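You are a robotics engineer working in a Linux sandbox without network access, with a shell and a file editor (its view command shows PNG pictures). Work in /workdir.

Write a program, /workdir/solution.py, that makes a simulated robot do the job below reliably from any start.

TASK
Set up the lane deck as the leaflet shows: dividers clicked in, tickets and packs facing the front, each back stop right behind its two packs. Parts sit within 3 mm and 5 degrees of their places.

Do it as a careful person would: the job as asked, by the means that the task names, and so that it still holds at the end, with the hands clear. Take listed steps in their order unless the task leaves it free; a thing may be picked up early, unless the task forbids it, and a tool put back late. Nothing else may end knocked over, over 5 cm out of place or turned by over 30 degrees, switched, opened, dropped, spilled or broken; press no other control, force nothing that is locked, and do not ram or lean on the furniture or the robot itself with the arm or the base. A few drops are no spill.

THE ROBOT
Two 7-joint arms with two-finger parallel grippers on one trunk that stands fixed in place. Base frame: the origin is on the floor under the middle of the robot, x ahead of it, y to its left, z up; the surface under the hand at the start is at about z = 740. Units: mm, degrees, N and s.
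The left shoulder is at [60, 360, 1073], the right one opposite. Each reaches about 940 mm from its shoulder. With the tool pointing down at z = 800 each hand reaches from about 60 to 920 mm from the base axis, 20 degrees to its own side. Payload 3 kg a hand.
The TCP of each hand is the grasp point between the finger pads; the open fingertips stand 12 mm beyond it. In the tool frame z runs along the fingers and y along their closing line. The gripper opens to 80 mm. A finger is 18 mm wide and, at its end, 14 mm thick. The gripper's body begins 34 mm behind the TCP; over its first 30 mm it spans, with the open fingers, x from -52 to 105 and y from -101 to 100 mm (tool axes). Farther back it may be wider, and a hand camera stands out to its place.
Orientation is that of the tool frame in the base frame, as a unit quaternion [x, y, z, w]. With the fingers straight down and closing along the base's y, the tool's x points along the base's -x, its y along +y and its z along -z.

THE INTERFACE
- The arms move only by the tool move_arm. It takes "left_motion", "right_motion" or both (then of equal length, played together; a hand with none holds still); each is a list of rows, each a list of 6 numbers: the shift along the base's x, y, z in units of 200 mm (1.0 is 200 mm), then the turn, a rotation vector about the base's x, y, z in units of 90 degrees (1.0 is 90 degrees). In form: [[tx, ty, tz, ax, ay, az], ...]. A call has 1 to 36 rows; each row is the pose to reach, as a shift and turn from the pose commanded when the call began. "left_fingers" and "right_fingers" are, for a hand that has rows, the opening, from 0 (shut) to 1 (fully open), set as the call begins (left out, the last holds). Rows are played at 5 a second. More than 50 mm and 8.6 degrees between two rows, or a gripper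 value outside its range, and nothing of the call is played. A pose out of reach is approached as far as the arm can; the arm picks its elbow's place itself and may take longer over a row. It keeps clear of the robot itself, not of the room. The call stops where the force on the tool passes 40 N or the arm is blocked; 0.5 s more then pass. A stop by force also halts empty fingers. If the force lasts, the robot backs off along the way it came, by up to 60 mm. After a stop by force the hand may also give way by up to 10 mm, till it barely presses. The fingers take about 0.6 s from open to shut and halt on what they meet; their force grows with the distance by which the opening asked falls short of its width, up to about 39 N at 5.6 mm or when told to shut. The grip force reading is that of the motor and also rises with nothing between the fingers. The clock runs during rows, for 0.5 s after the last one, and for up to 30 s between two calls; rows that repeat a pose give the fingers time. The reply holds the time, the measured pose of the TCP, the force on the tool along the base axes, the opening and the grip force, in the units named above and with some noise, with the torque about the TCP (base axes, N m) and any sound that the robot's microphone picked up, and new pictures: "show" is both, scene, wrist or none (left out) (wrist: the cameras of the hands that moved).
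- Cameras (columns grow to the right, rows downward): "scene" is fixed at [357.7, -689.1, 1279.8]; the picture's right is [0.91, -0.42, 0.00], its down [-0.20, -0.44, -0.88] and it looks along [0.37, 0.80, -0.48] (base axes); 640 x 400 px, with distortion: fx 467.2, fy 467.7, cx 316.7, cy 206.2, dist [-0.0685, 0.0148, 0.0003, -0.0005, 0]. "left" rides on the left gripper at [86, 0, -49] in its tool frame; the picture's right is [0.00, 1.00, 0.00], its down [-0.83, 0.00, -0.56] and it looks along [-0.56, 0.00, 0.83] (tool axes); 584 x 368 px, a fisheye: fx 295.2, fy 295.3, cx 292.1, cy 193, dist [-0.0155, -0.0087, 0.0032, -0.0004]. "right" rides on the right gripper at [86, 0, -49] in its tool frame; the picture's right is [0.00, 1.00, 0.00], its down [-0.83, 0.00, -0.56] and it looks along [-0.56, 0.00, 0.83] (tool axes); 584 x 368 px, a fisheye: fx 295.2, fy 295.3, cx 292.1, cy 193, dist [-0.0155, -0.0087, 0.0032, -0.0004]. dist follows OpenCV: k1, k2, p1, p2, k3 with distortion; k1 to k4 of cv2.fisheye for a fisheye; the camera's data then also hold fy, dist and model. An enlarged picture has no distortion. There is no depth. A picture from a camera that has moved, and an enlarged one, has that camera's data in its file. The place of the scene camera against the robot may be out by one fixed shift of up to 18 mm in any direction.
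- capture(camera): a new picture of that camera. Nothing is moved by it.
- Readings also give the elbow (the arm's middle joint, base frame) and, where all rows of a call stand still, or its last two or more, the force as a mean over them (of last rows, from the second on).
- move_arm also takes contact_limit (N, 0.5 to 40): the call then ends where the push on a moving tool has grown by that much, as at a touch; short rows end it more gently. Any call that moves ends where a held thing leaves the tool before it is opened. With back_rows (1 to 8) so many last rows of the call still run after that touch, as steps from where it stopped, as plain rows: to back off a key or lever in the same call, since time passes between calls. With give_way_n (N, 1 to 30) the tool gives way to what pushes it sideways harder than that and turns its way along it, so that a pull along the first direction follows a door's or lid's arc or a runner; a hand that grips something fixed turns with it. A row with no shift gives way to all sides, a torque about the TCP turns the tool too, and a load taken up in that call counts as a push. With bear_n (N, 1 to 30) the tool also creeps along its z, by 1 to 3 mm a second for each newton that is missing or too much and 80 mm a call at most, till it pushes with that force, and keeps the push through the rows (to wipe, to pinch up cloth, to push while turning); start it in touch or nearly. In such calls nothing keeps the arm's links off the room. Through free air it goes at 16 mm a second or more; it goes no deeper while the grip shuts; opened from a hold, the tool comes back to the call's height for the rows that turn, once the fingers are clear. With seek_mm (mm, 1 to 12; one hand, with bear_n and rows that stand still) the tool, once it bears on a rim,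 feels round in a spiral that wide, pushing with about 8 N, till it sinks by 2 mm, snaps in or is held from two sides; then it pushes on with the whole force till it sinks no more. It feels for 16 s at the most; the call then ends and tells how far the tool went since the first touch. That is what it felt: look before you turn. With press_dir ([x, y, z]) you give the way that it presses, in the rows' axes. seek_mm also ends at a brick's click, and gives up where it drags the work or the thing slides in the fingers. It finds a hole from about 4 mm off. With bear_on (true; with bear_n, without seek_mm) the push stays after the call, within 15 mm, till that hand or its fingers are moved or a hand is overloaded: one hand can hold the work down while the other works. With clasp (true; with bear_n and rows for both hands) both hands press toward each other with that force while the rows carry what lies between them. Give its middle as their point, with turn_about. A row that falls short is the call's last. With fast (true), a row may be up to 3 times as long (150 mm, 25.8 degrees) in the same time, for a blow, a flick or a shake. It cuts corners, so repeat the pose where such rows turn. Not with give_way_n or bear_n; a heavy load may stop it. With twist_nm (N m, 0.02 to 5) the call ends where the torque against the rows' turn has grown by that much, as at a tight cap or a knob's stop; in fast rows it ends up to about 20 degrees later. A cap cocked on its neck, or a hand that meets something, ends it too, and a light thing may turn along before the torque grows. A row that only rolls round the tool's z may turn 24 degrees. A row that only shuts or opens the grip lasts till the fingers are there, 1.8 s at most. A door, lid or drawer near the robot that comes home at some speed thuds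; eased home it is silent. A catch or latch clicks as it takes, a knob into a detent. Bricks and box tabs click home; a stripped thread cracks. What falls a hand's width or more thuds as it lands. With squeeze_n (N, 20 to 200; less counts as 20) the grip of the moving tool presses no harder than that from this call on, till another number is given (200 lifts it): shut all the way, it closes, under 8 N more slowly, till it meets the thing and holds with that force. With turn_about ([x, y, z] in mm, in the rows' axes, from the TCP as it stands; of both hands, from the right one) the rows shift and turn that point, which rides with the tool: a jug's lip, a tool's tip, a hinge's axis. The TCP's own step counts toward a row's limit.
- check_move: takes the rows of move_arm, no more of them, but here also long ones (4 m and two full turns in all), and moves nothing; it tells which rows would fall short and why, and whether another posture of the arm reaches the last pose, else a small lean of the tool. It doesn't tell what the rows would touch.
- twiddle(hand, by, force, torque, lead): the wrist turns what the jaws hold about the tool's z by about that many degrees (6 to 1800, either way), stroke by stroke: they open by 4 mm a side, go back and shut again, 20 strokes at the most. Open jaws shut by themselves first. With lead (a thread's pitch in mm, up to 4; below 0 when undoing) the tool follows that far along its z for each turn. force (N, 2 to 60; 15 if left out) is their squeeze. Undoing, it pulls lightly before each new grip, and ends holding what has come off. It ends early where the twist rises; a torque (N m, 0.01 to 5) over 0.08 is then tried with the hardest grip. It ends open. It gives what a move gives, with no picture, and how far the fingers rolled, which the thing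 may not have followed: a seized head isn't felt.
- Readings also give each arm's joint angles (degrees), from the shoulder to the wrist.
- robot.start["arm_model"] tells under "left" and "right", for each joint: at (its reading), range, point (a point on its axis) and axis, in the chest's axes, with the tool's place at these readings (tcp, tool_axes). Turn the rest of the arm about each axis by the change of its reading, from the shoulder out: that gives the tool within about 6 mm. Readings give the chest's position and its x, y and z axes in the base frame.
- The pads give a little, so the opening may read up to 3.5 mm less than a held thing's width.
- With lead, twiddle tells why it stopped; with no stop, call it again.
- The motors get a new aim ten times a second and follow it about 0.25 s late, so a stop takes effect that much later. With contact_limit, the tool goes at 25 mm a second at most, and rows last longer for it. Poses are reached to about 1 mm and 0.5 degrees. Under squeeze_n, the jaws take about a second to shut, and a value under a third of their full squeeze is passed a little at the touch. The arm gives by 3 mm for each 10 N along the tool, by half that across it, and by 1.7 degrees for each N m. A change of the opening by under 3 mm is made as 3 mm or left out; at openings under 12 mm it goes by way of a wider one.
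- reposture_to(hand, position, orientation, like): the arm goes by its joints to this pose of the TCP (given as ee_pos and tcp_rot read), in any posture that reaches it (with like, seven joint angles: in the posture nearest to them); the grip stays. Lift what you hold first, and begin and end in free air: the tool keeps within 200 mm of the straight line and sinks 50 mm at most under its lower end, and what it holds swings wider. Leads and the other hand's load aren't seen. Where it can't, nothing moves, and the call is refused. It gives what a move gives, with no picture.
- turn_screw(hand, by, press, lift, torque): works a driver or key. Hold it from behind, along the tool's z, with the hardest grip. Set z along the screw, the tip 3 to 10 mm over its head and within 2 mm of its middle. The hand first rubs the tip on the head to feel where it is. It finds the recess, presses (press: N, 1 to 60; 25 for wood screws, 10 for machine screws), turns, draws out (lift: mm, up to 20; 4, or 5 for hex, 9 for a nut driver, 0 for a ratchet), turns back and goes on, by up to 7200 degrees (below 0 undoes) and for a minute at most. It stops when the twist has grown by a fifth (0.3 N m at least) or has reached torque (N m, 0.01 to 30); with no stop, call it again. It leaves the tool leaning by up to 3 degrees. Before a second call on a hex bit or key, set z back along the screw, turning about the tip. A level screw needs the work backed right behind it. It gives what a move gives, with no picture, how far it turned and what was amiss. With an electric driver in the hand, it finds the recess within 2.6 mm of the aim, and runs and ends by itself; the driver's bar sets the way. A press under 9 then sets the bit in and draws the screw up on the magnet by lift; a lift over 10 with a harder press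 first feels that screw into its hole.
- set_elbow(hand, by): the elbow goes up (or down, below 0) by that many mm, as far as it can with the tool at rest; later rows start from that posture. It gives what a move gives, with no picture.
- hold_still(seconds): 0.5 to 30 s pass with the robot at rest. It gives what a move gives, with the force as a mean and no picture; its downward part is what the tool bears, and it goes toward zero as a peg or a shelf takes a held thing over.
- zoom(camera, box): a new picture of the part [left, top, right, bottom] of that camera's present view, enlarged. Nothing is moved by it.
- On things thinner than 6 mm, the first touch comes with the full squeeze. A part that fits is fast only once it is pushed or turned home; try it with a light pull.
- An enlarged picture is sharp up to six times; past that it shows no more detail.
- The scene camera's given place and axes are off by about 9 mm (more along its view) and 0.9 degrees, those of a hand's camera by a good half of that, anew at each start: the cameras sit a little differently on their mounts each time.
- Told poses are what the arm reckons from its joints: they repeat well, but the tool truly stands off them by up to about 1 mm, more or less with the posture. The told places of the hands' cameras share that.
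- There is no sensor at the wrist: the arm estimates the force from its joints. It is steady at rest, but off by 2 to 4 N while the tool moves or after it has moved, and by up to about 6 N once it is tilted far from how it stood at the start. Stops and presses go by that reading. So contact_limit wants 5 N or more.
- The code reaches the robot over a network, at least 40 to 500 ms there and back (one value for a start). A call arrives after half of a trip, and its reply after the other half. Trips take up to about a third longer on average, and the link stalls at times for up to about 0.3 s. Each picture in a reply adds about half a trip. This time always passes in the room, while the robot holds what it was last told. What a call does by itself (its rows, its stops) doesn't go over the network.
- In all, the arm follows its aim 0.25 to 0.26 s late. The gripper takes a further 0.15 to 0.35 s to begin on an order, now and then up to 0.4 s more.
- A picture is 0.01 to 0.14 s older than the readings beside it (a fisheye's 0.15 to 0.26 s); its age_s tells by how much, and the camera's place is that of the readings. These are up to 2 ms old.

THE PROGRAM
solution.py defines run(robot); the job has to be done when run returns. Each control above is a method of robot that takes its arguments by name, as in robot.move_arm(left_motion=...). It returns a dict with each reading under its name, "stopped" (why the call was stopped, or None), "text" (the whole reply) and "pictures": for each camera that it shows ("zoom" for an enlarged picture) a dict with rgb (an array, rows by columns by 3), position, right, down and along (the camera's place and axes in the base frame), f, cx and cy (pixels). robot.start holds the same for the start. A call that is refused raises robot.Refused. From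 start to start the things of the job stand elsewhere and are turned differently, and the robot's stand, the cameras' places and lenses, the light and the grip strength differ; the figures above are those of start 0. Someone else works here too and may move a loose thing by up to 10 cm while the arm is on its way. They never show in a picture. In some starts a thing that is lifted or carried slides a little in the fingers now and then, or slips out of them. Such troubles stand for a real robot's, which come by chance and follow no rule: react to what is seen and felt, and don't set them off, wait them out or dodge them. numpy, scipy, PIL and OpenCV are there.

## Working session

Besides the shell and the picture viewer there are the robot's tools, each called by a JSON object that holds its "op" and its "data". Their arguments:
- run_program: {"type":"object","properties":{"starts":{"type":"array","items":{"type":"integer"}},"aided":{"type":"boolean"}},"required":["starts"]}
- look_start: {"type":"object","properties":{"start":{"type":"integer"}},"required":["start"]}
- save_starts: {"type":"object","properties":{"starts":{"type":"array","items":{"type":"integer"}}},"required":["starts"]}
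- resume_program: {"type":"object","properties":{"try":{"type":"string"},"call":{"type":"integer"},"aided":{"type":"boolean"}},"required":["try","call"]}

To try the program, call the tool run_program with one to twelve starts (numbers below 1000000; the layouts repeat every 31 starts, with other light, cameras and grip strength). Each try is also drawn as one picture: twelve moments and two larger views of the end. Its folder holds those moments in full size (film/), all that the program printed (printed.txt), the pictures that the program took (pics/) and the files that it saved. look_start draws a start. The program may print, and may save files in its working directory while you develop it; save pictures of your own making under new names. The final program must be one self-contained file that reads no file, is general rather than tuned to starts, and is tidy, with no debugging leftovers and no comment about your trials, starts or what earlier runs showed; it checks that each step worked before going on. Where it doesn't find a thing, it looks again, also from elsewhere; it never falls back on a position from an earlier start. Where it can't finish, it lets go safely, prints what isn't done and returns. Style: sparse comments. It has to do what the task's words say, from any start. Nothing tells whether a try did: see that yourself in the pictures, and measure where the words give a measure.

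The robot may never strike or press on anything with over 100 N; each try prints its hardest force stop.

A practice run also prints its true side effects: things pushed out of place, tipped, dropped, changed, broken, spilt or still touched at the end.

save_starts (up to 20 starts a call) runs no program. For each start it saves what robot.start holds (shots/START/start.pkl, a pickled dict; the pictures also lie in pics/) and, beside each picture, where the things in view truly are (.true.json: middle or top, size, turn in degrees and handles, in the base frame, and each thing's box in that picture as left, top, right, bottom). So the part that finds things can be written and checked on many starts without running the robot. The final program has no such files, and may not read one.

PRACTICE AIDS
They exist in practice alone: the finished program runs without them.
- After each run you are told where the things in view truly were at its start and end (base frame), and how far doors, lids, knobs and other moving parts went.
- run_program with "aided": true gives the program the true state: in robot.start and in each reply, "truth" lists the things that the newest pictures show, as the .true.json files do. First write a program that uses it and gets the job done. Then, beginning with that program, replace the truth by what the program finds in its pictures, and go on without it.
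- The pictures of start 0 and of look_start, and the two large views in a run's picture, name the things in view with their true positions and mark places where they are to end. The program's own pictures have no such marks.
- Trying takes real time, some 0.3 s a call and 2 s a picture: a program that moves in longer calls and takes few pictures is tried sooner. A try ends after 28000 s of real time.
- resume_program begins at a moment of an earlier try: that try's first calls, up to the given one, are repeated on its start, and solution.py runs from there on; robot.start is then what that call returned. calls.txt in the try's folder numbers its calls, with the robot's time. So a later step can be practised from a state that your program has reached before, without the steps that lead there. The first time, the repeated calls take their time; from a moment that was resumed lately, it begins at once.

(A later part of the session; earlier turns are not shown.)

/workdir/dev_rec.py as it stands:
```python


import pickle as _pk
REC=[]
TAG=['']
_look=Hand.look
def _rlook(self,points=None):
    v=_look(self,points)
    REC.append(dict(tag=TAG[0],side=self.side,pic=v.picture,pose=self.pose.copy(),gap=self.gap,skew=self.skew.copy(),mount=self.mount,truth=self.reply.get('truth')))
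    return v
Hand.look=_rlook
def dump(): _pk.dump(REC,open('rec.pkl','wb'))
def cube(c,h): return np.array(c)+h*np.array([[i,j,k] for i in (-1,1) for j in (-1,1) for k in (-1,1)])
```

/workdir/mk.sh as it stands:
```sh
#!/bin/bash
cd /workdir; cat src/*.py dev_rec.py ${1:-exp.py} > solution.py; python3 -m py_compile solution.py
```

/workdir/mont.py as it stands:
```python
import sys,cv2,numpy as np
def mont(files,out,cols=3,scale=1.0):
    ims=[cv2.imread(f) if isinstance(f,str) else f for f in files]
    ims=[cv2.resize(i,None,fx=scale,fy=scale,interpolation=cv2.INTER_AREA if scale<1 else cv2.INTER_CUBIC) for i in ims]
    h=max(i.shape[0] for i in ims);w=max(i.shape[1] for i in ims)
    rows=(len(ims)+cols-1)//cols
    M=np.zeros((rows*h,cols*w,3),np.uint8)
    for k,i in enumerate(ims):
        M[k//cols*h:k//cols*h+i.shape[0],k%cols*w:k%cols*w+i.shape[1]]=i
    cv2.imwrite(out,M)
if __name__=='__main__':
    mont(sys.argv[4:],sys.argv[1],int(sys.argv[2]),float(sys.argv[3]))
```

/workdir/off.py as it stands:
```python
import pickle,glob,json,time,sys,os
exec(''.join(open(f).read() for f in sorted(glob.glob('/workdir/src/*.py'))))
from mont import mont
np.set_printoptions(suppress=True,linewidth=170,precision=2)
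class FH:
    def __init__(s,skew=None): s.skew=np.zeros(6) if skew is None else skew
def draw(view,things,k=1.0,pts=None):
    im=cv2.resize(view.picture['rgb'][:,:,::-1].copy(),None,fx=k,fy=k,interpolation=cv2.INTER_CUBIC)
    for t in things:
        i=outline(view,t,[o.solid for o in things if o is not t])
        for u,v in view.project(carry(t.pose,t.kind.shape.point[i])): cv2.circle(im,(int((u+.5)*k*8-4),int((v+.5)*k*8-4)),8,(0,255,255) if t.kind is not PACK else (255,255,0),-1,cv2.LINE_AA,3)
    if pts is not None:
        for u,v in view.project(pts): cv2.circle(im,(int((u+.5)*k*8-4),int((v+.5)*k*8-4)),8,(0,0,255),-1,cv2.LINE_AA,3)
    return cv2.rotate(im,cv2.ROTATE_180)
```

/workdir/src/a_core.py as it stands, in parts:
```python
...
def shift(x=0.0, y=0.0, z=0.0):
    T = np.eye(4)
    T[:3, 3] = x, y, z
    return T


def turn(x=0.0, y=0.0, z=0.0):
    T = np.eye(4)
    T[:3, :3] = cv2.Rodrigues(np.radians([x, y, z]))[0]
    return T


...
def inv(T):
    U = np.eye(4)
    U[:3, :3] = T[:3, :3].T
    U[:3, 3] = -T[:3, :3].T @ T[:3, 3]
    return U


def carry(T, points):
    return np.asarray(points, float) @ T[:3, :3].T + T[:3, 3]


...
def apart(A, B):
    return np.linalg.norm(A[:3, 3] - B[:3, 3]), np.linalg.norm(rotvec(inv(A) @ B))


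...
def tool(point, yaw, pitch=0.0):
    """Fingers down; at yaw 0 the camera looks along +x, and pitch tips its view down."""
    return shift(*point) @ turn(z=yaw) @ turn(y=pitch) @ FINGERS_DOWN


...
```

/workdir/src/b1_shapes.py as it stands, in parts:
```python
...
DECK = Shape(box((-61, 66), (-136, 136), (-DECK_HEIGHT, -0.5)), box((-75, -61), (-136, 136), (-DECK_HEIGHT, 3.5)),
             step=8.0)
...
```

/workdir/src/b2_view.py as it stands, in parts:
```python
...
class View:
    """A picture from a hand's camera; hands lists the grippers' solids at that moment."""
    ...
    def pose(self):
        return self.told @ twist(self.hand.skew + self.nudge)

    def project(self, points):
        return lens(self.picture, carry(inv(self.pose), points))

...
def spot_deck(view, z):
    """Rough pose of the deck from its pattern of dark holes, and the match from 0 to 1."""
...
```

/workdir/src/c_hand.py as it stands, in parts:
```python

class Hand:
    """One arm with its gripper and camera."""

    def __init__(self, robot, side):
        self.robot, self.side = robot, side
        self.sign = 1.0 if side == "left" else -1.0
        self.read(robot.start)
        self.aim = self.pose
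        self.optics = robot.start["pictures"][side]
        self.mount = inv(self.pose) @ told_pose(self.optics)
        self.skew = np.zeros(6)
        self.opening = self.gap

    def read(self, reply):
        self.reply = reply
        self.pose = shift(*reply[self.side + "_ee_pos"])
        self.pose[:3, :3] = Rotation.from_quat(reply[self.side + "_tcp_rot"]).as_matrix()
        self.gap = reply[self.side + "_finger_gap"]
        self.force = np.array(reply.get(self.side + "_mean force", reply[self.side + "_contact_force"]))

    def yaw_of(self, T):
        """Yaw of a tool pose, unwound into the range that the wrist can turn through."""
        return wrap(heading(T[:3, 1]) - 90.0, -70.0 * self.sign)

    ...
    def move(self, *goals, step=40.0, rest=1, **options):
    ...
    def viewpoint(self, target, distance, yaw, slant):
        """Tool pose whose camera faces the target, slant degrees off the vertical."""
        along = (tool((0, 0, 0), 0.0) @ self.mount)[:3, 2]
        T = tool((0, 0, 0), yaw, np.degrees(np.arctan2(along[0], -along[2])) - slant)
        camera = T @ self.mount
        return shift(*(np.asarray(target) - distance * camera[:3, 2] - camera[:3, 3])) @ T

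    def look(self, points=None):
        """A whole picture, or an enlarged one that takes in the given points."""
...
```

{"op": "run_program", "data": {"starts": [0], "aided": true}}

```text
start 0: the program ran to its end; ended at 199 s after 85 calls; force stops 0; side effects: none; picture: runs/010_start0/film.png
truly, at the start (base frame, mm): aloe price fence middle [775.0, 365.0, 766.0], turned -54.0 degrees; back stop middle [807.0, 252.0, 788.0], turned -54.0 degrees; aloe mini wipes pack middle [624.0, -177.0, 768.0], turned -116.0 degrees; aloe mini wipes pack middle [820.0, -167.0, 768.0], turned -66.0 degrees; peach price fence middle [807.0, 388.0, 766.0], turned -54.0 degrees; back stop middle [839.0, 276.0, 788.0], turned -54.0 degrees; peach mini wipes pack middle [687.0, -170.0, 768.0], turned -86.0 degrees; peach mini wipes pack middle [478.0, -200.0, 768.0], turned -54.0 degrees; violet price fence middle [742.0, 341.0, 766.0], turned -54.0 degrees; back stop middle [872.0, 299.0, 788.0], turned -54.0 degrees; violet mini wipes pack middle [761.0, -79.0, 768.0], turned -92.0 degrees; violet mini wipes pack middle [697.0, -318.0, 768.0], turned -85.0 degrees; lane divider middle [610.0, 270.0, 766.0], turned -96.0 degrees; lane divider middle [599.0, 311.0, 766.0], turned -86.0 degrees; lane divider middle [607.0, 358.0, 766.0], turned -82.0 degrees; lane divider middle [608.0, 427.0, 766.0], turned -62.0 degrees
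truly, at the end (base frame, mm): aloe price fence middle [775.0, 365.0, 766.0], turned -54.0 degrees; back stop middle [807.0, 252.0, 788.0], turned -54.0 degrees; aloe mini wipes pack middle [604.0, -190.0, 753.0], turned -111.0 degrees; aloe mini wipes pack middle [820.0, -167.0, 768.0], turned -66.0 degrees; peach price fence middle [807.0, 388.0, 766.0], turned -54.0 degrees; back stop middle [839.0, 276.0, 788.0], turned -54.0 degrees; peach mini wipes pack middle [688.0, -171.0, 768.0], turned -87.0 degrees; peach mini wipes pack middle [453.0, -162.0, 768.0], turned -62.0 degrees; violet price fence middle [742.0, 341.0, 766.0], turned -54.0 degrees; back stop middle [872.0, 299.0, 788.0], turned -54.0 degrees; violet mini wipes pack middle [761.0, -79.0, 768.0], turned -92.0 degrees; violet mini wipes pack middle [697.0, -318.0, 768.0], turned -85.0 degrees; lane divider middle [610.0, 270.0, 766.0], turned -96.0 degrees; lane divider middle [599.0, 311.0, 766.0], turned -86.0 degrees; lane divider middle [607.0, 358.0, 766.0], turned -82.0 degrees; lane divider middle [608.0, 427.0, 766.0], turned -62.0 degrees
[ 696.7 -317.5  786.9] gap 25.5 F [ 1.2  0.3 -0.6] grip 19.3 | stopped in row 6 (right hand): the force on the tool changed | None
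--- [478, -200] 47
grip [ 478.  -200.6  787.1] gap 25.5 F [ 0.36  0.45 -0.07] grip 19.6 |  | None
lift [ 477.4 -200.5  880.1] gap 25.5 F [ 0.1  0.4 -2.6] grip 18.9 |  | None
carried [ 478.  -200.5  796.4] gap 25.5 F [ 0.6  1.4 -0.6] grip 19.0 |  | None
set [ 477.9 -200.2  786.8] gap 25.5 F [ 0.  -0.2  0.7] grip 19.1 | stopped in row 6 (right hand): the force on the tool changed | None
--- [478, -200] 50
grip [ 478.1 -199.8  789.9] gap 25.5 F [-0.17  0.96 -0.47] grip 18.8 |  | None
lift [ 477.6 -200.   880. ] gap 25.5 F [ 1.3  1.6 -2.3] grip 19.5 |  | None
carried [ 437.3 -151.3  896.5] gap 16.3 F [ 1.3  0.5 -0.5] grip 0.0 | stopped in row 6 (right hand): the held thing left the tool; | thud
--- [478, -200] 53
grip [ 478.5 -199.8  792.8] gap 0.0 F [ 0.73  1.71 -0.5 ] grip 30.8 |  | None
lift [ 477.7 -200.6  879.9] gap 0.0 F [ 0.5  1.3 -2. ] grip 30.7 |  | None
carried [ 478.4 -200.1  803. ] gap 0.0 F [ 0.1  0.4 -1.1] grip 30.1 |  | None
set [ 478.1 -200.3  783.2] gap 0.0 F [ 0.2  0.2 -1.7] grip 30.2 |  | None
--- [478, -200] 56
grip [ 478.1 -200.1  796. ] gap 0.0 F [-0.07  1.71 -0.69] grip 20.7 |  | None
lift [ 477.9 -200.7  879.8] gap 0.0 F [ 0.6  0.7 -2.9] grip 20.5 |  | None
carried [ 478.4 -200.2  805.3] gap 0.0 F [ 1.6  0.2 -1. ] grip 20.4 |  | None
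set [ 478.3 -200.3  786.3] gap 0.0 F [-0.3  1.8 -0.2] grip 20.7 |  | None
--- [624, -177] 44
grip [ 623.7 -177.1  783.8] gap 25.8 F [ 0.21  1.53 -0.58] grip 19.5 |  | None
lift [ 624.4 -177.2  879.9] gap 25.8 F [-0.7  0.2 -3.8] grip 19.7 |  | None
carried [ 623.9 -176.4  793.8] gap 25.8 F [0.2 0.  0.3] grip 19.4 |  | None
set [ 624.9 -176.9  783.6] gap 25.8 F [ 0.7  0.9 -0.9] grip 19.7 | stopped in row 7 (right hand): the force on the tool changed | None
--- [624, -177] 40
grip [ 622.8 -176.9  779.7] gap 25.8 F [ 0.05  1.12 -0.26] grip 19.0 |  | None
lift [ 623.3 -177.7  879.4] gap 25.8 F [-0.1  0.3 -3.1] grip 19.5 |  | None
carried [ 578.1 -123.6  898.2] gap 16.0 F [ 1.   1.4 -1.8] grip 0.0 | stopped in row 6 (right hand): the held thing left the tool; | thud
--- [624, -177] 48
grip [ 623.5 -176.7  787.7] gap 0.0 F [ 0.92  1.21 -1.03] grip 30.9 |  | None
lift [ 624.3 -176.4  880.2] gap 0.0 F [ 0.5  0.  -2.5] grip 30.1 |  | None
carried [ 623.5 -176.5  797.9] gap 0.0 F [ 1.9  1.8 -1.5] grip 30.0 |  | None
set [ 623.6 -176.7  778.2] gap 0.0 F [-0.1 -0.4  0.4] grip 30.2 |  | None
```

```bash
cd /workdir && cat runs/010_start0/printed.txt | cut -c1-200
```

```text
--- [697, -318] 47
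grip [ 696.8 -317.8  787.2] gap 25.5 F [-0.7   0.35 -1.23] grip 18.1 |  | None
lift [ 696.7 -318.3  880.1] gap 25.5 F [ 1.1  1.  -1.8] grip 19.0 |  | None
carried [ 696.6 -317.8  796.8] gap 25.5 F [ 2.   0.4 -1.3] grip 18.6 |  | None
set [ 697.4 -318.1  787.2] gap 25.5 F [ 0.7 -0.7 -1. ] grip 19.1 | stopped in row 7 (right hand): the force on the tool changed | None
--- [697, -318] 47
grip [ 696.5 -317.9  786.8] gap 25.5 F [ 0.15 -0.73 -1.44] grip 19.3 |  | None
lift [ 696.  -318.1  879.6] gap 25.5 F [ 0.8 -0.5 -3.1] grip 19.4 |  | None
carried [ 696.6 -317.6  796.5] gap 25.5 F [-0.9  1.2 -0.3] grip 19.2 |  | None
set [ 696.7 -317.5  786.9] gap 25.5 F [ 1.2  0.3 -0.6] grip 19.3 | stopped in row 6 (right hand): the force on the tool changed | None
--- [478, -200] 47
grip [ 478.  -200.6  787.1] gap 25.5 F [ 0.36  0.45 -0.07] grip 19.6 |  | None
lift [ 477.4 -200.5  880.1] gap 25.5 F [ 0.1  0.4 -2.6] grip 18.9 |  | None
carried [ 478.  -200.5  796.4] gap 25.5 F [ 0.6  1.4 -0.6] grip 19.0 |  | None
set [ 477.9 -200.2  786.8] gap 25.5 F [ 0.  -0.2  0.7] grip 19.1 | stopped in row 6 (right hand): the force on the tool changed | None
--- [478, -200] 50
grip [ 478.1 -199.8  789.9] gap 25.5 F [-0.17  0.96 -0.47] grip 18.8 |  | None
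lift [ 477.6 -200.   880. ] gap 25.5 F [ 1.3  1.6 -2.3] grip 19.5 |  | None
carried [ 437.3 -151.3  896.5] gap 16.3 F [ 1.3  0.5 -0.5] grip 0.0 | stopped in row 6 (right hand): the held thing left the tool; | thud
--- [478, -200] 53
grip [ 478.5 -199.8  792.8] gap 0.0 F [ 0.73  1.71 -0.5 ] grip 30.8 |  | None
lift [ 477.7 -200.6  879.9] gap 0.0 F [ 0.5  1.3 -2. ] grip 30.7 |  | None
carried [ 478.4 -200.1  803. ] gap 0.0 F [ 0.1  0.4 -1.1] grip 30.1 |  | None
set [ 478.1 -200.3  783.2] gap 0.0 F [ 0.2  0.2 -1.7] grip 30.2 |  | None
--- [478, -200] 56
grip [ 478.1 -200.1  796. ] gap 0.0 F [-0.07  1.71 -0.69] grip 20.7 |  | None
lift [ 477.9 -200.7  879.8] gap 0.0 F [ 0.6  0.7 -2.9] grip 20.5 |  | None
carried [ 478.4 -200.2  805.3] gap 0.0 F [ 1.6  0.2 -1. ] grip 20.4 |  | None
set [ 478.3 -200.3  786.3] gap 0.0 F [-0.3  1.8 -0.2] grip 20.7 |  | None
--- [624, -177] 44
grip [ 623.7 -177.1  783.8] gap 25.8 F [ 0.21  1.53 -0.58] grip 19.5 |  | None
lift [ 624.4 -177.2  879.9] gap 25.8 F [-0.7  0.2 -3.8] grip 19.7 |  | None
carried [ 623.9 -176.4  793.8] gap 25.8 F [0.2 0.  0.3] grip 19.4 |  | None
set [ 624.9 -176.9  783.6] gap 25.8 F [ 0.7  0.9 -0.9] grip 19.7 | stopped in row 7 (right hand): the force on the tool changed | None
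--- [624, -177] 40
grip [ 622.8 -176.9  779.7] gap 25.8 F [ 0.05  1.12 -0.26] grip 19.0 |  | None
lift [ 623.3 -177.7  879.4] gap 25.8 F [-0.1  0.3 -3.1] grip 19.5 |  | None
carried [ 578.1 -123.6  898.2] gap 16.0 F [ 1.   1.4 -1.8] grip 0.0 | stopped in row 6 (right hand): the held thing left the tool; | thud
--- [624, -177] 48
grip [ 623.5 -176.7  787.7] gap 0.0 F [ 0.92  1.21 -1.03] grip 30.9 |  | None
lift [ 624.3 -176.4  880.2] gap 0.0 F [ 0.5  0.  -2.5] grip 30.1 |  | None
carried [ 623.5 -176.5  797.9] gap 0.0 F [ 1.9  1.8 -1.5] grip 30.0 |  | None
set [ 623.6 -176.7  778.2] gap 0.0 F [-0.1 -0.4  0.4] grip 30.2 |  | None
```

```bash
cd /workdir && cat > t2.py <<'EOF'
from off import *
for s in range(31):
    T={}
    for c in ('scene','left','right'):
        for t in json.load(open(f'shots/{s}/pics/000_{c}.true.json'))['things']:
            T[(t['name'],tuple(t['centre']))]=t
    d=pickle.load(open(f'shots/{s}/start.pkl','rb'))
    D,_=spot_deck(View(d['pictures']['left'],FH()),768)
    o=f"{s} deck {D[0,3]:.0f},{D[1,3]:.0f} "
    for key,sy in (('stop',360),('pack',-360),('divider',360)):
        L=[(np.hypot(t['centre'][0]-60,t['centre'][1]-sy),t) for k,t in T.items() if key in k[0]]
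        r,t=max(L,key=lambda a:a[0]); o+=f" | {key} {len(L)} r={r:.0f} ({t['centre'][0]:.0f},{t['centre'][1]:.0f},{t['yaw']:.0f})"
    print(o)
print(d['arm_model']['left']); print([k for k in d])
EOF
python3 t2.py
```

```text
0 deck 626,52  | stop 3 r=814 (872,299,-54) | pack 6 r=784 (820,-167,-66) | divider 4 r=557 (610,270,-96)
1 deck 624,16  | stop 3 r=820 (869,225,-59) | pack 6 r=711 (747,-178,91) | divider 4 r=571 (610,207,-74)
2 deck 624,-2  | stop 3 r=779 (823,202,-113) | pack 6 r=769 (799,-149,-103) | divider 4 r=595 (642,238,-76)
3 deck 626,-80  | stop 3 r=812 (810,49,-89) | pack 6 r=673 (727,-451,-96) | divider 4 r=644 (700,287,-64)
4 deck 620,10  | stop 3 r=793 (840,219,-107) | pack 6 r=691 (729,-188,66) | divider 4 r=588 (647,400,-120)
5 deck 608,-82  | stop 3 r=801 (833,149,-82) | pack 6 r=694 (740,-220,-117) | divider 4 r=580 (604,158,-96)
6 deck 620,10  | stop 3 r=869 (916,208,-78) | pack 6 r=653 (712,-325,-95) | divider 4 r=623 (661,196,-108)
7 deck 622,104  | stop 3 r=793 (853,347,-91) | pack 6 r=779 (758,-13,-99) | divider 4 r=627 (677,471,-120)
8 deck 620,20  | stop 3 r=848 (890,184,-93) | pack 6 r=707 (739,-163,-96) | divider 4 r=638 (683,221,-73)
9 deck 622,8  | stop 3 r=806 (853,214,-79) | pack 6 r=709 (737,-148,-101) | divider 4 r=576 (607,181,-84)
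10 deck 658,-36  | stop 3 r=866 (902,157,-86) | pack 6 r=749 (779,-151,-86) | divider 4 r=624 (675,257,-94)
11 deck 620,-44  | stop 3 r=811 (847,166,-97) | pack 6 r=687 (745,-416,-86) | divider 4 r=604 (646,213,-98)
12 deck 622,2  | stop 3 r=802 (846,202,-122) | pack 6 r=725 (780,-278,-91) | divider 4 r=601 (658,301,-91)
13 deck 622,12  | stop 3 r=841 (882,183,-79) | pack 6 r=681 (726,-216,-97) | divider 4 r=571 (610,206,-94)
14 deck 622,16  | stop 3 r=823 (862,176,-107) | pack 6 r=734 (753,-119,-116) | divider 4 r=629 (684,279,-80)
15 deck 620,8  | stop 3 r=812 (865,255,-65) | pack 6 r=717 (731,-107,-99) | divider 4 r=553 (600,241,-75)
16 deck 620,108  | stop 3 r=869 (927,307,-69) | pack 6 r=726 (737,-97,-98) | divider 4 r=636 (684,484,80)
17 deck 676,-36  | stop 3 r=842 (887,202,-76) | pack 6 r=732 (784,-255,-92) | divider 4 r=713 (733,126,-91)
18 deck 618,12  | stop 3 r=794 (847,253,-74) | pack 6 r=739 (776,-176,-133) | divider 4 r=569 (627,310,-84)
19 deck 622,-4  | stop 3 r=823 (875,245,-88) | pack 6 r=696 (738,-201,-90) | divider 4 r=575 (632,304,-93)
20 deck 624,60  | stop 3 r=834 (888,261,-67) | pack 6 r=716 (733,-117,-174) | divider 4 r=590 (634,225,-91)
21 deck 618,-40  | stop 3 r=765 (803,176,-89) | pack 6 r=696 (755,-387,-94) | divider 4 r=583 (611,169,-92)
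22 deck 628,-46  | stop 3 r=846 (886,177,-58) | pack 6 r=711 (766,-278,-68) | divider 4 r=606 (641,188,-82)
23 deck 624,-96  | stop 3 r=831 (828,42,-81) | pack 6 r=748 (806,-303,-85) | divider 4 r=620 (674,276,-118)
24 deck 626,8  | stop 3 r=782 (831,228,-108) | pack 6 r=730 (754,-132,-85) | divider 4 r=567 (614,241,-84)
25 deck 668,14  | stop 3 r=858 (905,213,-74) | pack 6 r=804 (864,-341,-178) | divider 4 r=628 (687,388,-108)
26 deck 618,66  | stop 3 r=764 (806,193,-94) | pack 6 r=773 (807,-160,-83) | divider 4 r=567 (627,357,-91)
27 deck 620,10  | stop 3 r=787 (824,171,-115) | pack 6 r=702 (748,-221,-81) | divider 4 r=582 (633,260,-101)
28 deck 628,10  | stop 3 r=839 (889,228,-70) | pack 6 r=701 (760,-316,-144) | divider 4 r=632 (667,185,-78)
29 deck 620,10  | stop 3 r=819 (861,191,-84) | pack 6 r=727 (760,-165,132) | divider 4 r=608 (650,213,-102)
30 deck 674,2  | stop 3 r=831 (861,137,-95) | pack 6 r=790 (813,-122,-73) | divider 4 r=618 (653,186,-86)
{'at': [3.7, -23.18, 4.7, 141.48, 2.09, 61.55, 7.04], 'range': [[-164.0, 164.0], [-99.0, 99.0], [-164.0, 164.0], [6.0, 174.0], [-164.0, 164.0], [-33.0, 179.0], [-209.0, 119.0]], 'point': [[60.0, 360.0, 0.0], [60.0, 360.0, 0.0], [-64.1, 368.0, 290.5], [10.9, 356.4, 322.9], [384.8, 307.3, 213.0], [384.8, 307.3, 213.0], [472.3, 296.5, 106.2]], 'axis': [[0.0, 0.0, -1.0], [0.0645, 0.9979, 0.0], [0.3928, -0.0254, -0.9193], [0.1395, 0.9897, 0.0323], [-0.8734, 0.1076, 0.4749], [0.1224, 0.9925, 0.0001], [-0.0016, 0.0001, 1.0]], 'slides': [False, False, False, False, False, False, False], 'tcp': [472.4, 296.5, 6.2], 'tool_axes': [[-1.0, -0.0001, -0.0016], [-0.0001, 1.0, -0.0001], [0.0016, -0.0001, -1.0]]}
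['stopped', 'text', 'time_s', 'left_ee_pos', 'left_tcp_rot', 'left_contact_force', 'left_wrist_torque', 'left_finger_gap', 'left_gripper_force', 'left_joint angles', 'left_elbow', 'right_ee_pos', 'right_tcp_rot', 'right_contact_force', 'right_wrist_torque', 'right_finger_gap', 'right_gripper_force', 'right_joint angles', 'right_elbow', 'chest position', 'chest axes', 'pictures', 'arm_model']
```

```bash
cd /workdir && cat > t3.py <<'EOF'
from off import *
ims=[]
for s in (0,2,3,23,25,30):
    d=pickle.load(open(f'shots/{s}/start.pkl','rb'))
    for c in ('left','right'):
        ims.append(cv2.rotate(d['pictures'][c]['rgb'][:,:,::-1].copy(),cv2.ROTATE_180))
mont(ims,'v/a.png',4,0.8)
EOF
python3 t3.py
```

```text
(no output)
```

View /workdir/v/a.png

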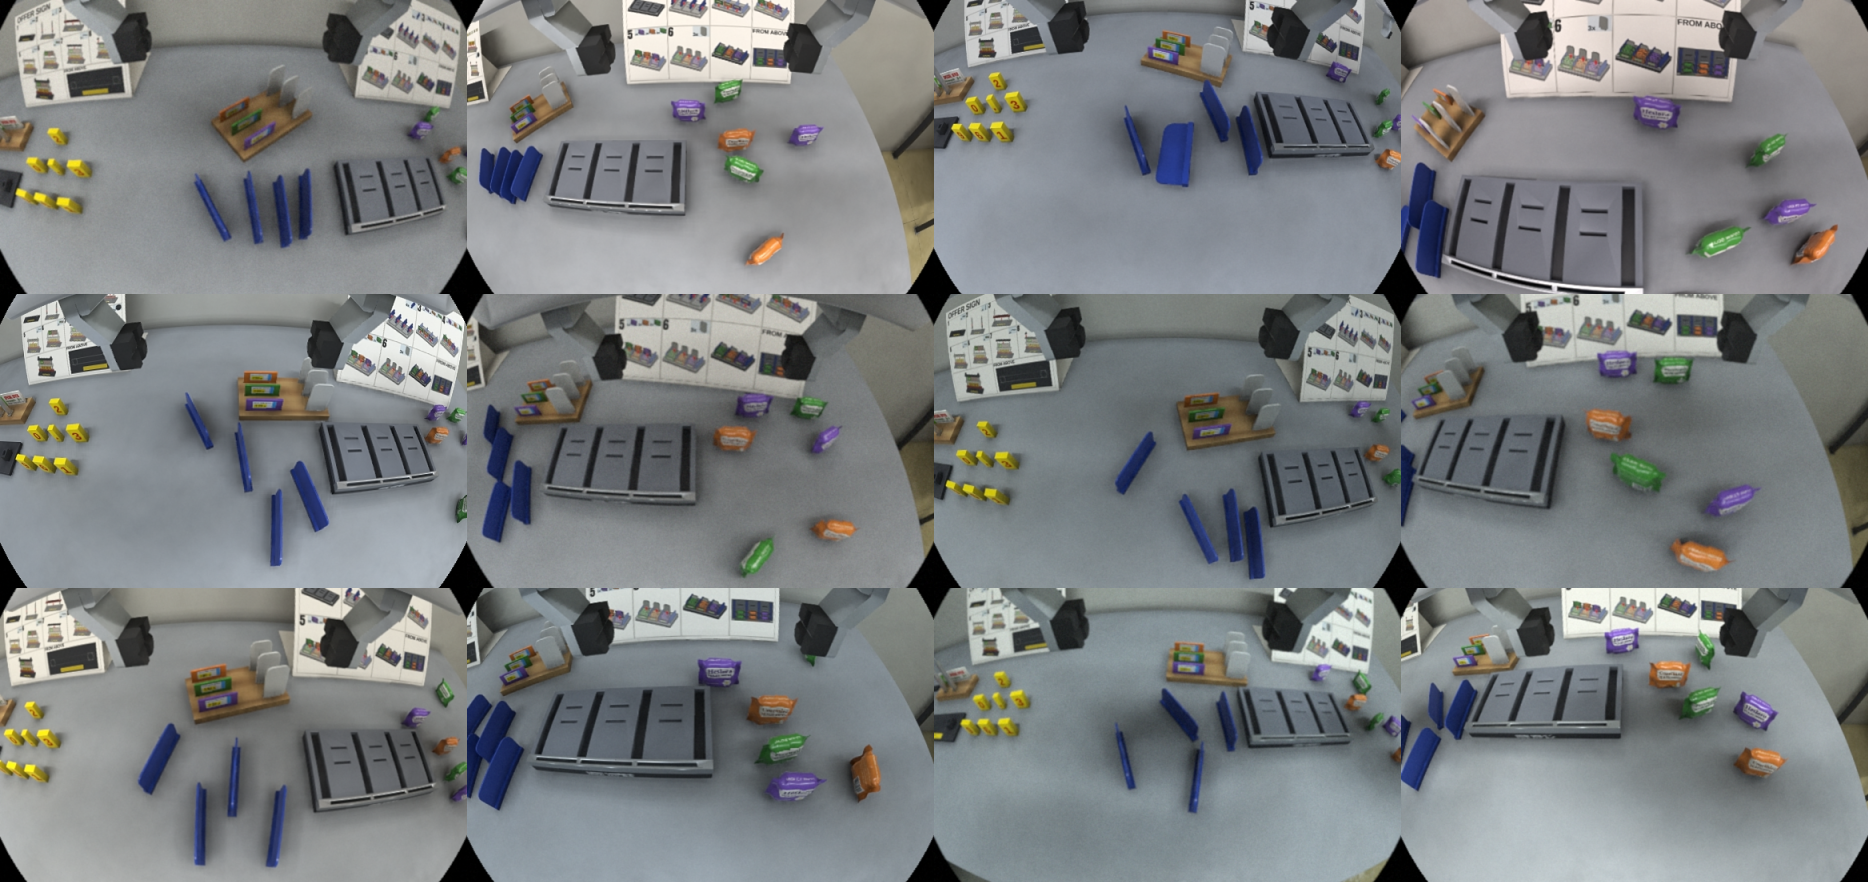

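```bash
cd /workdir && cat > t4.py <<'EOF'
from off import *
R=[r for r in pickle.load(open('rec1.pkl','rb')) if r['tag']=='leaf']
ims=[cv2.resize(r['pic']['rgb'][:,:,::-1],None,fx=1.5,fy=1.5) for r in R if r['pic'].get('model')=='fisheye']
d=pickle.load(open('shots/0/start.pkl','rb'))
ims.append(cv2.resize(d['pictures']['scene']['rgb'][:,:,::-1],None,fx=1.5,fy=1.5))
ims.append(cv2.resize(d['pictures']['left']['rgb'][:,:,::-1],None,fx=1.5,fy=1.5))
mont(ims,'v/a.png',2,1)
print([i.shape for i in ims])
EOF
python3 t4.py
```

```text
[(552, 876, 3), (552, 876, 3), (600, 960, 3), (552, 876, 3)]
```

View /workdir/v/a.png

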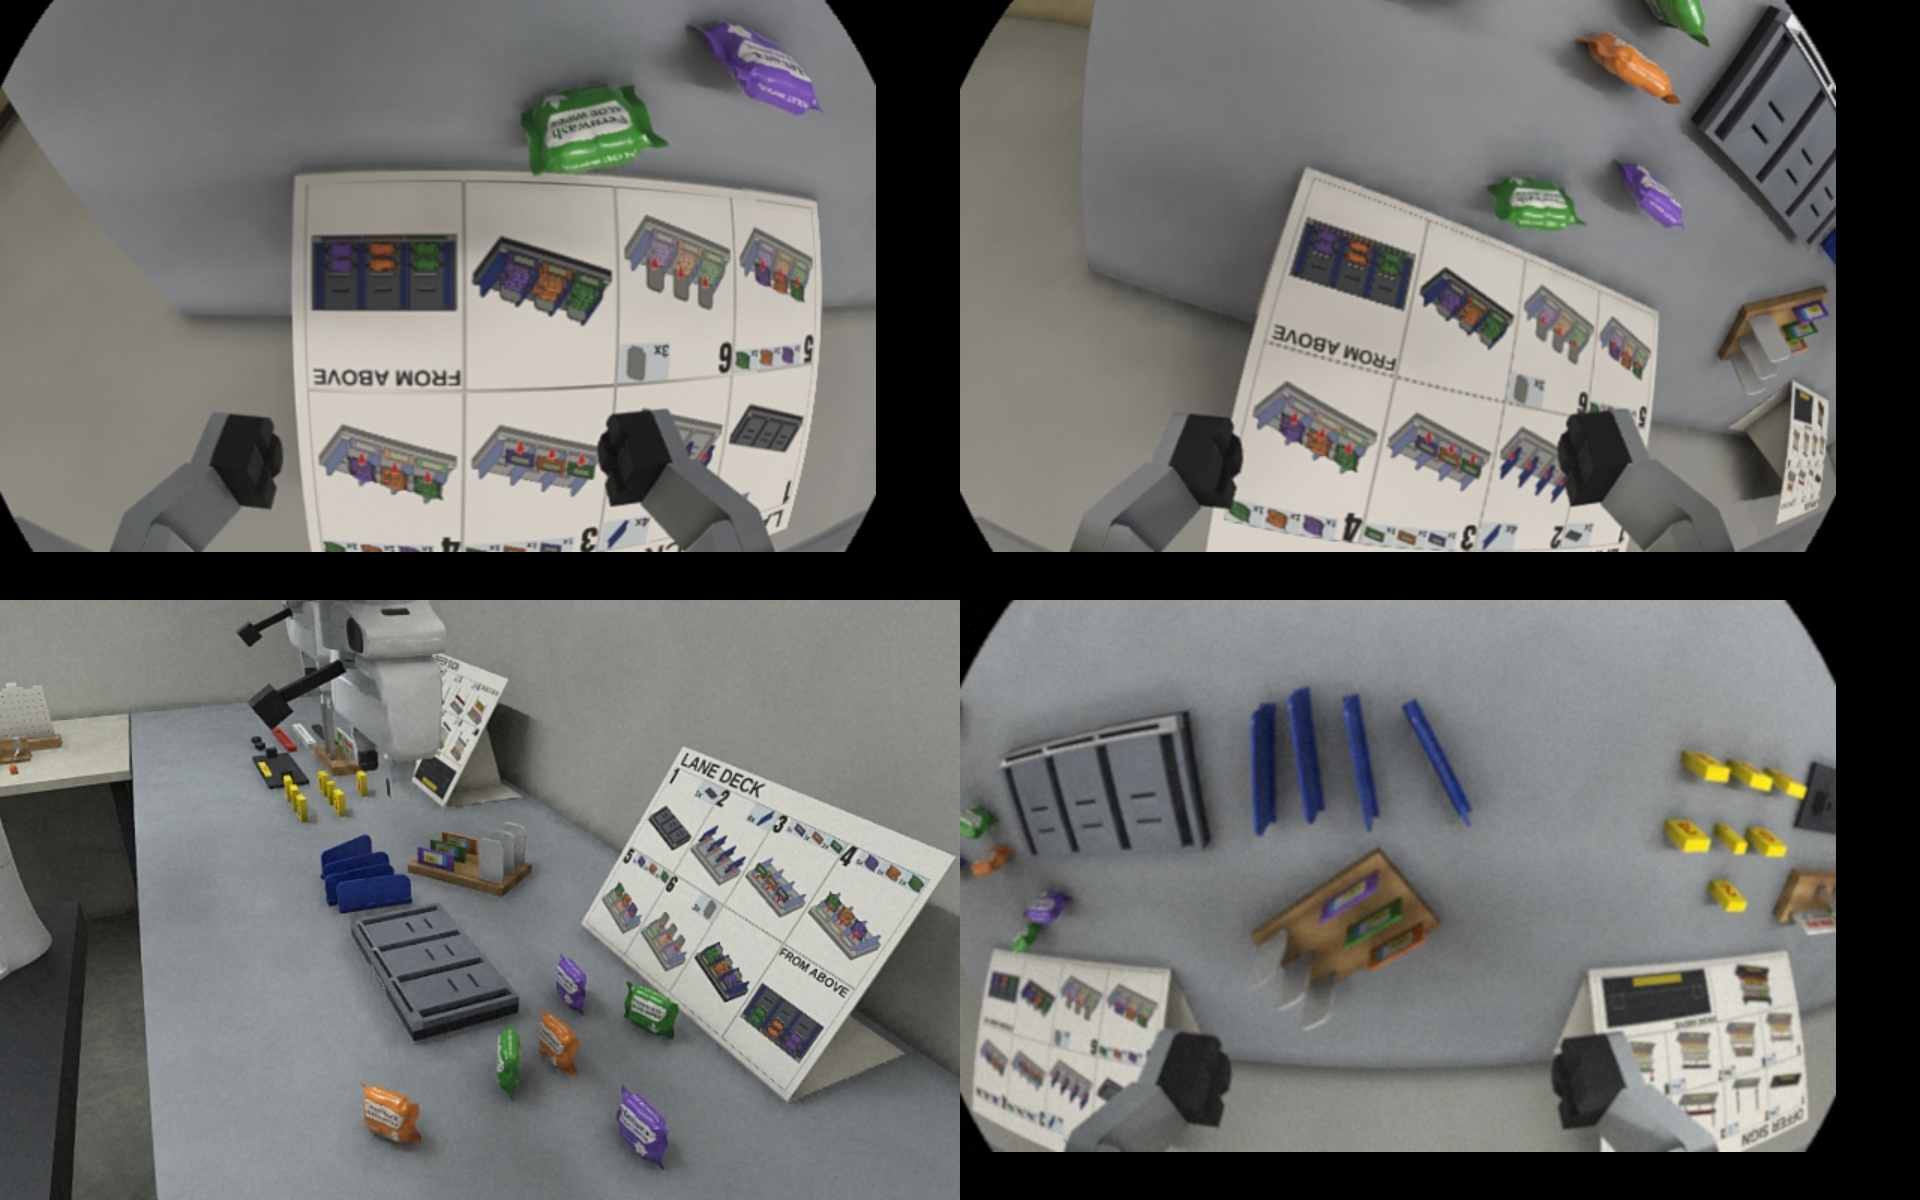

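```bash
cd /workdir && cat > t4.py <<'EOF'
from off import *
from scipy.optimize import least_squares
R=[r for r in pickle.load(open('rec1.pkl','rb')) if r['tag']=='leaf' and r['pic'].get('model')=='fisheye']
H=FH(np.array([-.21,2.65,-1.35,-.25,-.12,.49]))
V=[View(r['pic'],H) for r in R]
d=pickle.load(open('shots/0/start.pkl','rb'))
S=View(d['pictures']['scene'],FH()); Lf=View(d['pictures']['left'],FH(np.array([1.64,-2.46,3.59,.15,.04,.17])))
def onplane(v,uv,z=740):
    return least_squares(lambda p:v.project(np.array([[*p,z]]))[0]-np.array(uv)/1.5,[800,0]).x
for v,uv in ((V[0],(296,176)),(V[0],(816,200)),(V[1],(347,168)),(V[1],(698,311)),(V[0],(190,318)),(V[0],(850,305)),(Lf,(440,466)),(V[1],(130,270)),(Lf,(211,369)),(Lf,(632,369))):print(uv,onplane(v,uv))
sp=S.picture
def scene(P):
    l=carry(inv(S.pose),P);x=l[:,0]/l[:,2];y=l[:,1]/l[:,2];r=x*x+y*y;k=sp['dist'];s=1+k[0]*r+k[1]*r*r
    return np.c_[sp['cx']+sp['f']*x*s,sp['cy']+sp['fy']*y*s]
def res(p):
    x,y,yaw,w,h,lean=p[:6]; S.nudge=p[6:12]
    T=shift(x,y,740)@turn(z=yaw)@turn(y=lean)
    C=carry(T,[[0,w/2,h],[0,-w/2,h],[0,-w/2,0],[0,w/2,0]])
    r=[(scene(C)-np.array([[683,148],[954,253],[789,500],[583,323]])/1.5).ravel(),
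       (V[0].project(C[2:])-np.array([[296,176],[816,200]])/1.5).ravel(),(V[1].project(C[2:])-np.array([[347,168],[698,311]])/1.5).ravel(),
       V[0].project(carry(T,[[0,-w/2,p[12]],[0,w/2,p[13]]])).ravel()-np.array([305,550,790,525])/1.5,
       V[1].project(carry(T,[[0,-w/2,p[14]]])).ravel()-np.array([247,550])/1.5, p[6:9]/6,p[9:12]/.6]
    return np.concatenate(r)
r=least_squares(res,[875,-90,0,360,250,30,0,0,0,0,0,0,200,200,200]);print(r.x,r.fun)
EOF
python3 t4.py
```

```text
(296, 176) [ 883.07 -340.37]
(816, 200) [881.13  87.65]
(347, 168) [ 881.21 -336.78]
(698, 311) [880.91  87.29]
(190, 318) [1102.33 -542.81]
(850, 305) [1090.86  392.29]
(440, 466) [1090.59  393.17]
(130, 270) [1092.88 -545.4 ]
(211, 369) [886.11  77.46]
(632, 369) [881.99 648.53]
[ 881.32 -126.6    -0.23  424.27  300.55   28.32   -3.35   11.42  -15.12    0.21   -0.58   -0.15  264.54  300.16  298.74] [-1.71 -2.39  0.17  1.14  0.68  0.96  0.4   0.13  0.91 -1.88 -1.27  0.32 -1.33 -1.   -0.99  0.17  3.03 -0.41  0.32  0.09 -1.23 -0.19 -0.56  1.9  -2.52  0.35 -0.96 -0.25]
```

```bash
cd /workdir && python3 - <<'EOF'
import re
s=open('src/c_hand.py').read()
s=s.replace('''        self.opening = self.gap

''','''        self.opening = self.gap
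        self.shoulder = np.add(robot.start["chest position"], robot.start["arm_model"][side]["point"][0])
        self.other = None

''')
s=s.replace('''    def yaw_of(self, T):''','''    def spare(self, T):
        """How far the arm stays short of its full stretch in this pose."""
        way = self.shoulder - carry(T, [0, 0, -WRIST_BACK])
        axial = way @ T[:3, 2]
        return ARM_SPAN - np.hypot(np.linalg.norm(way - axial * T[:3, 2]) - WRIST_OFFSET, axial)

    def yaw_of(self, T):''')
s=s.replace('''

class Hand:''','''

# ---------------------------------------------------------------- hands

ARM_SPAN, WRIST_OFFSET, WRIST_BACK = 719.0, 88.0, 207.0


class Hand:''')
open('src/c_hand.py','w').write(s)
EOF
cat > exp.py <<'EOF'
def run(robot):
    np.set_printoptions(suppress=True,linewidth=170,precision=2)
    L,R=Hand(robot,'left'),Hand(robot,'right')
    for h in (L,R): REC.append(dict(tag='start',side=h.side,pic=robot.start['pictures'][h.side],pose=h.pose.copy(),gap=h.gap,mount=h.mount,truth=robot.start.get('truth')))
    deck,m=max((spot_deck(View(robot.start['pictures'][h.side],h),768) for h in (L,R)),key=lambda a:a[1])
    park={h:tool([470,400*h.sign,1050],-40*h.sign) for h in (L,R)}
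    def go(h,T):
        s=h.move(T); a=apart(h.pose,T)
        if a[0]>2 or a[1]>1.5 or s: print(h.side,'short',np.round(a,1),round(h.spare(T)),s,h.reply[h.side+'_joint angles'])
    go(R,park[R])
    for h in (L,R):
        for yaw,slant,dist in ((-90,34,290),(-135,40,300),(45,34,290),(0,50,260),(0,15,300)):
            go(h,h.viewpoint(deck[:3,3],dist,yaw*h.sign,slant)); TAG[0]='cal'; h.look(carry(deck,DECK.corners))
        c=np.array([690,deck[1,3]+(250 if h is L else -270),760])
        for yaw,slant,dist in ((0,18,400),(-45,42,420),(-95,36,400)):
            go(h,h.viewpoint(c,dist,yaw*h.sign,slant)); TAG[0]='survey'; h.look()
        go(h,park[h])
    dump()
EOF
./mk.sh
```

```text
(no output)
```

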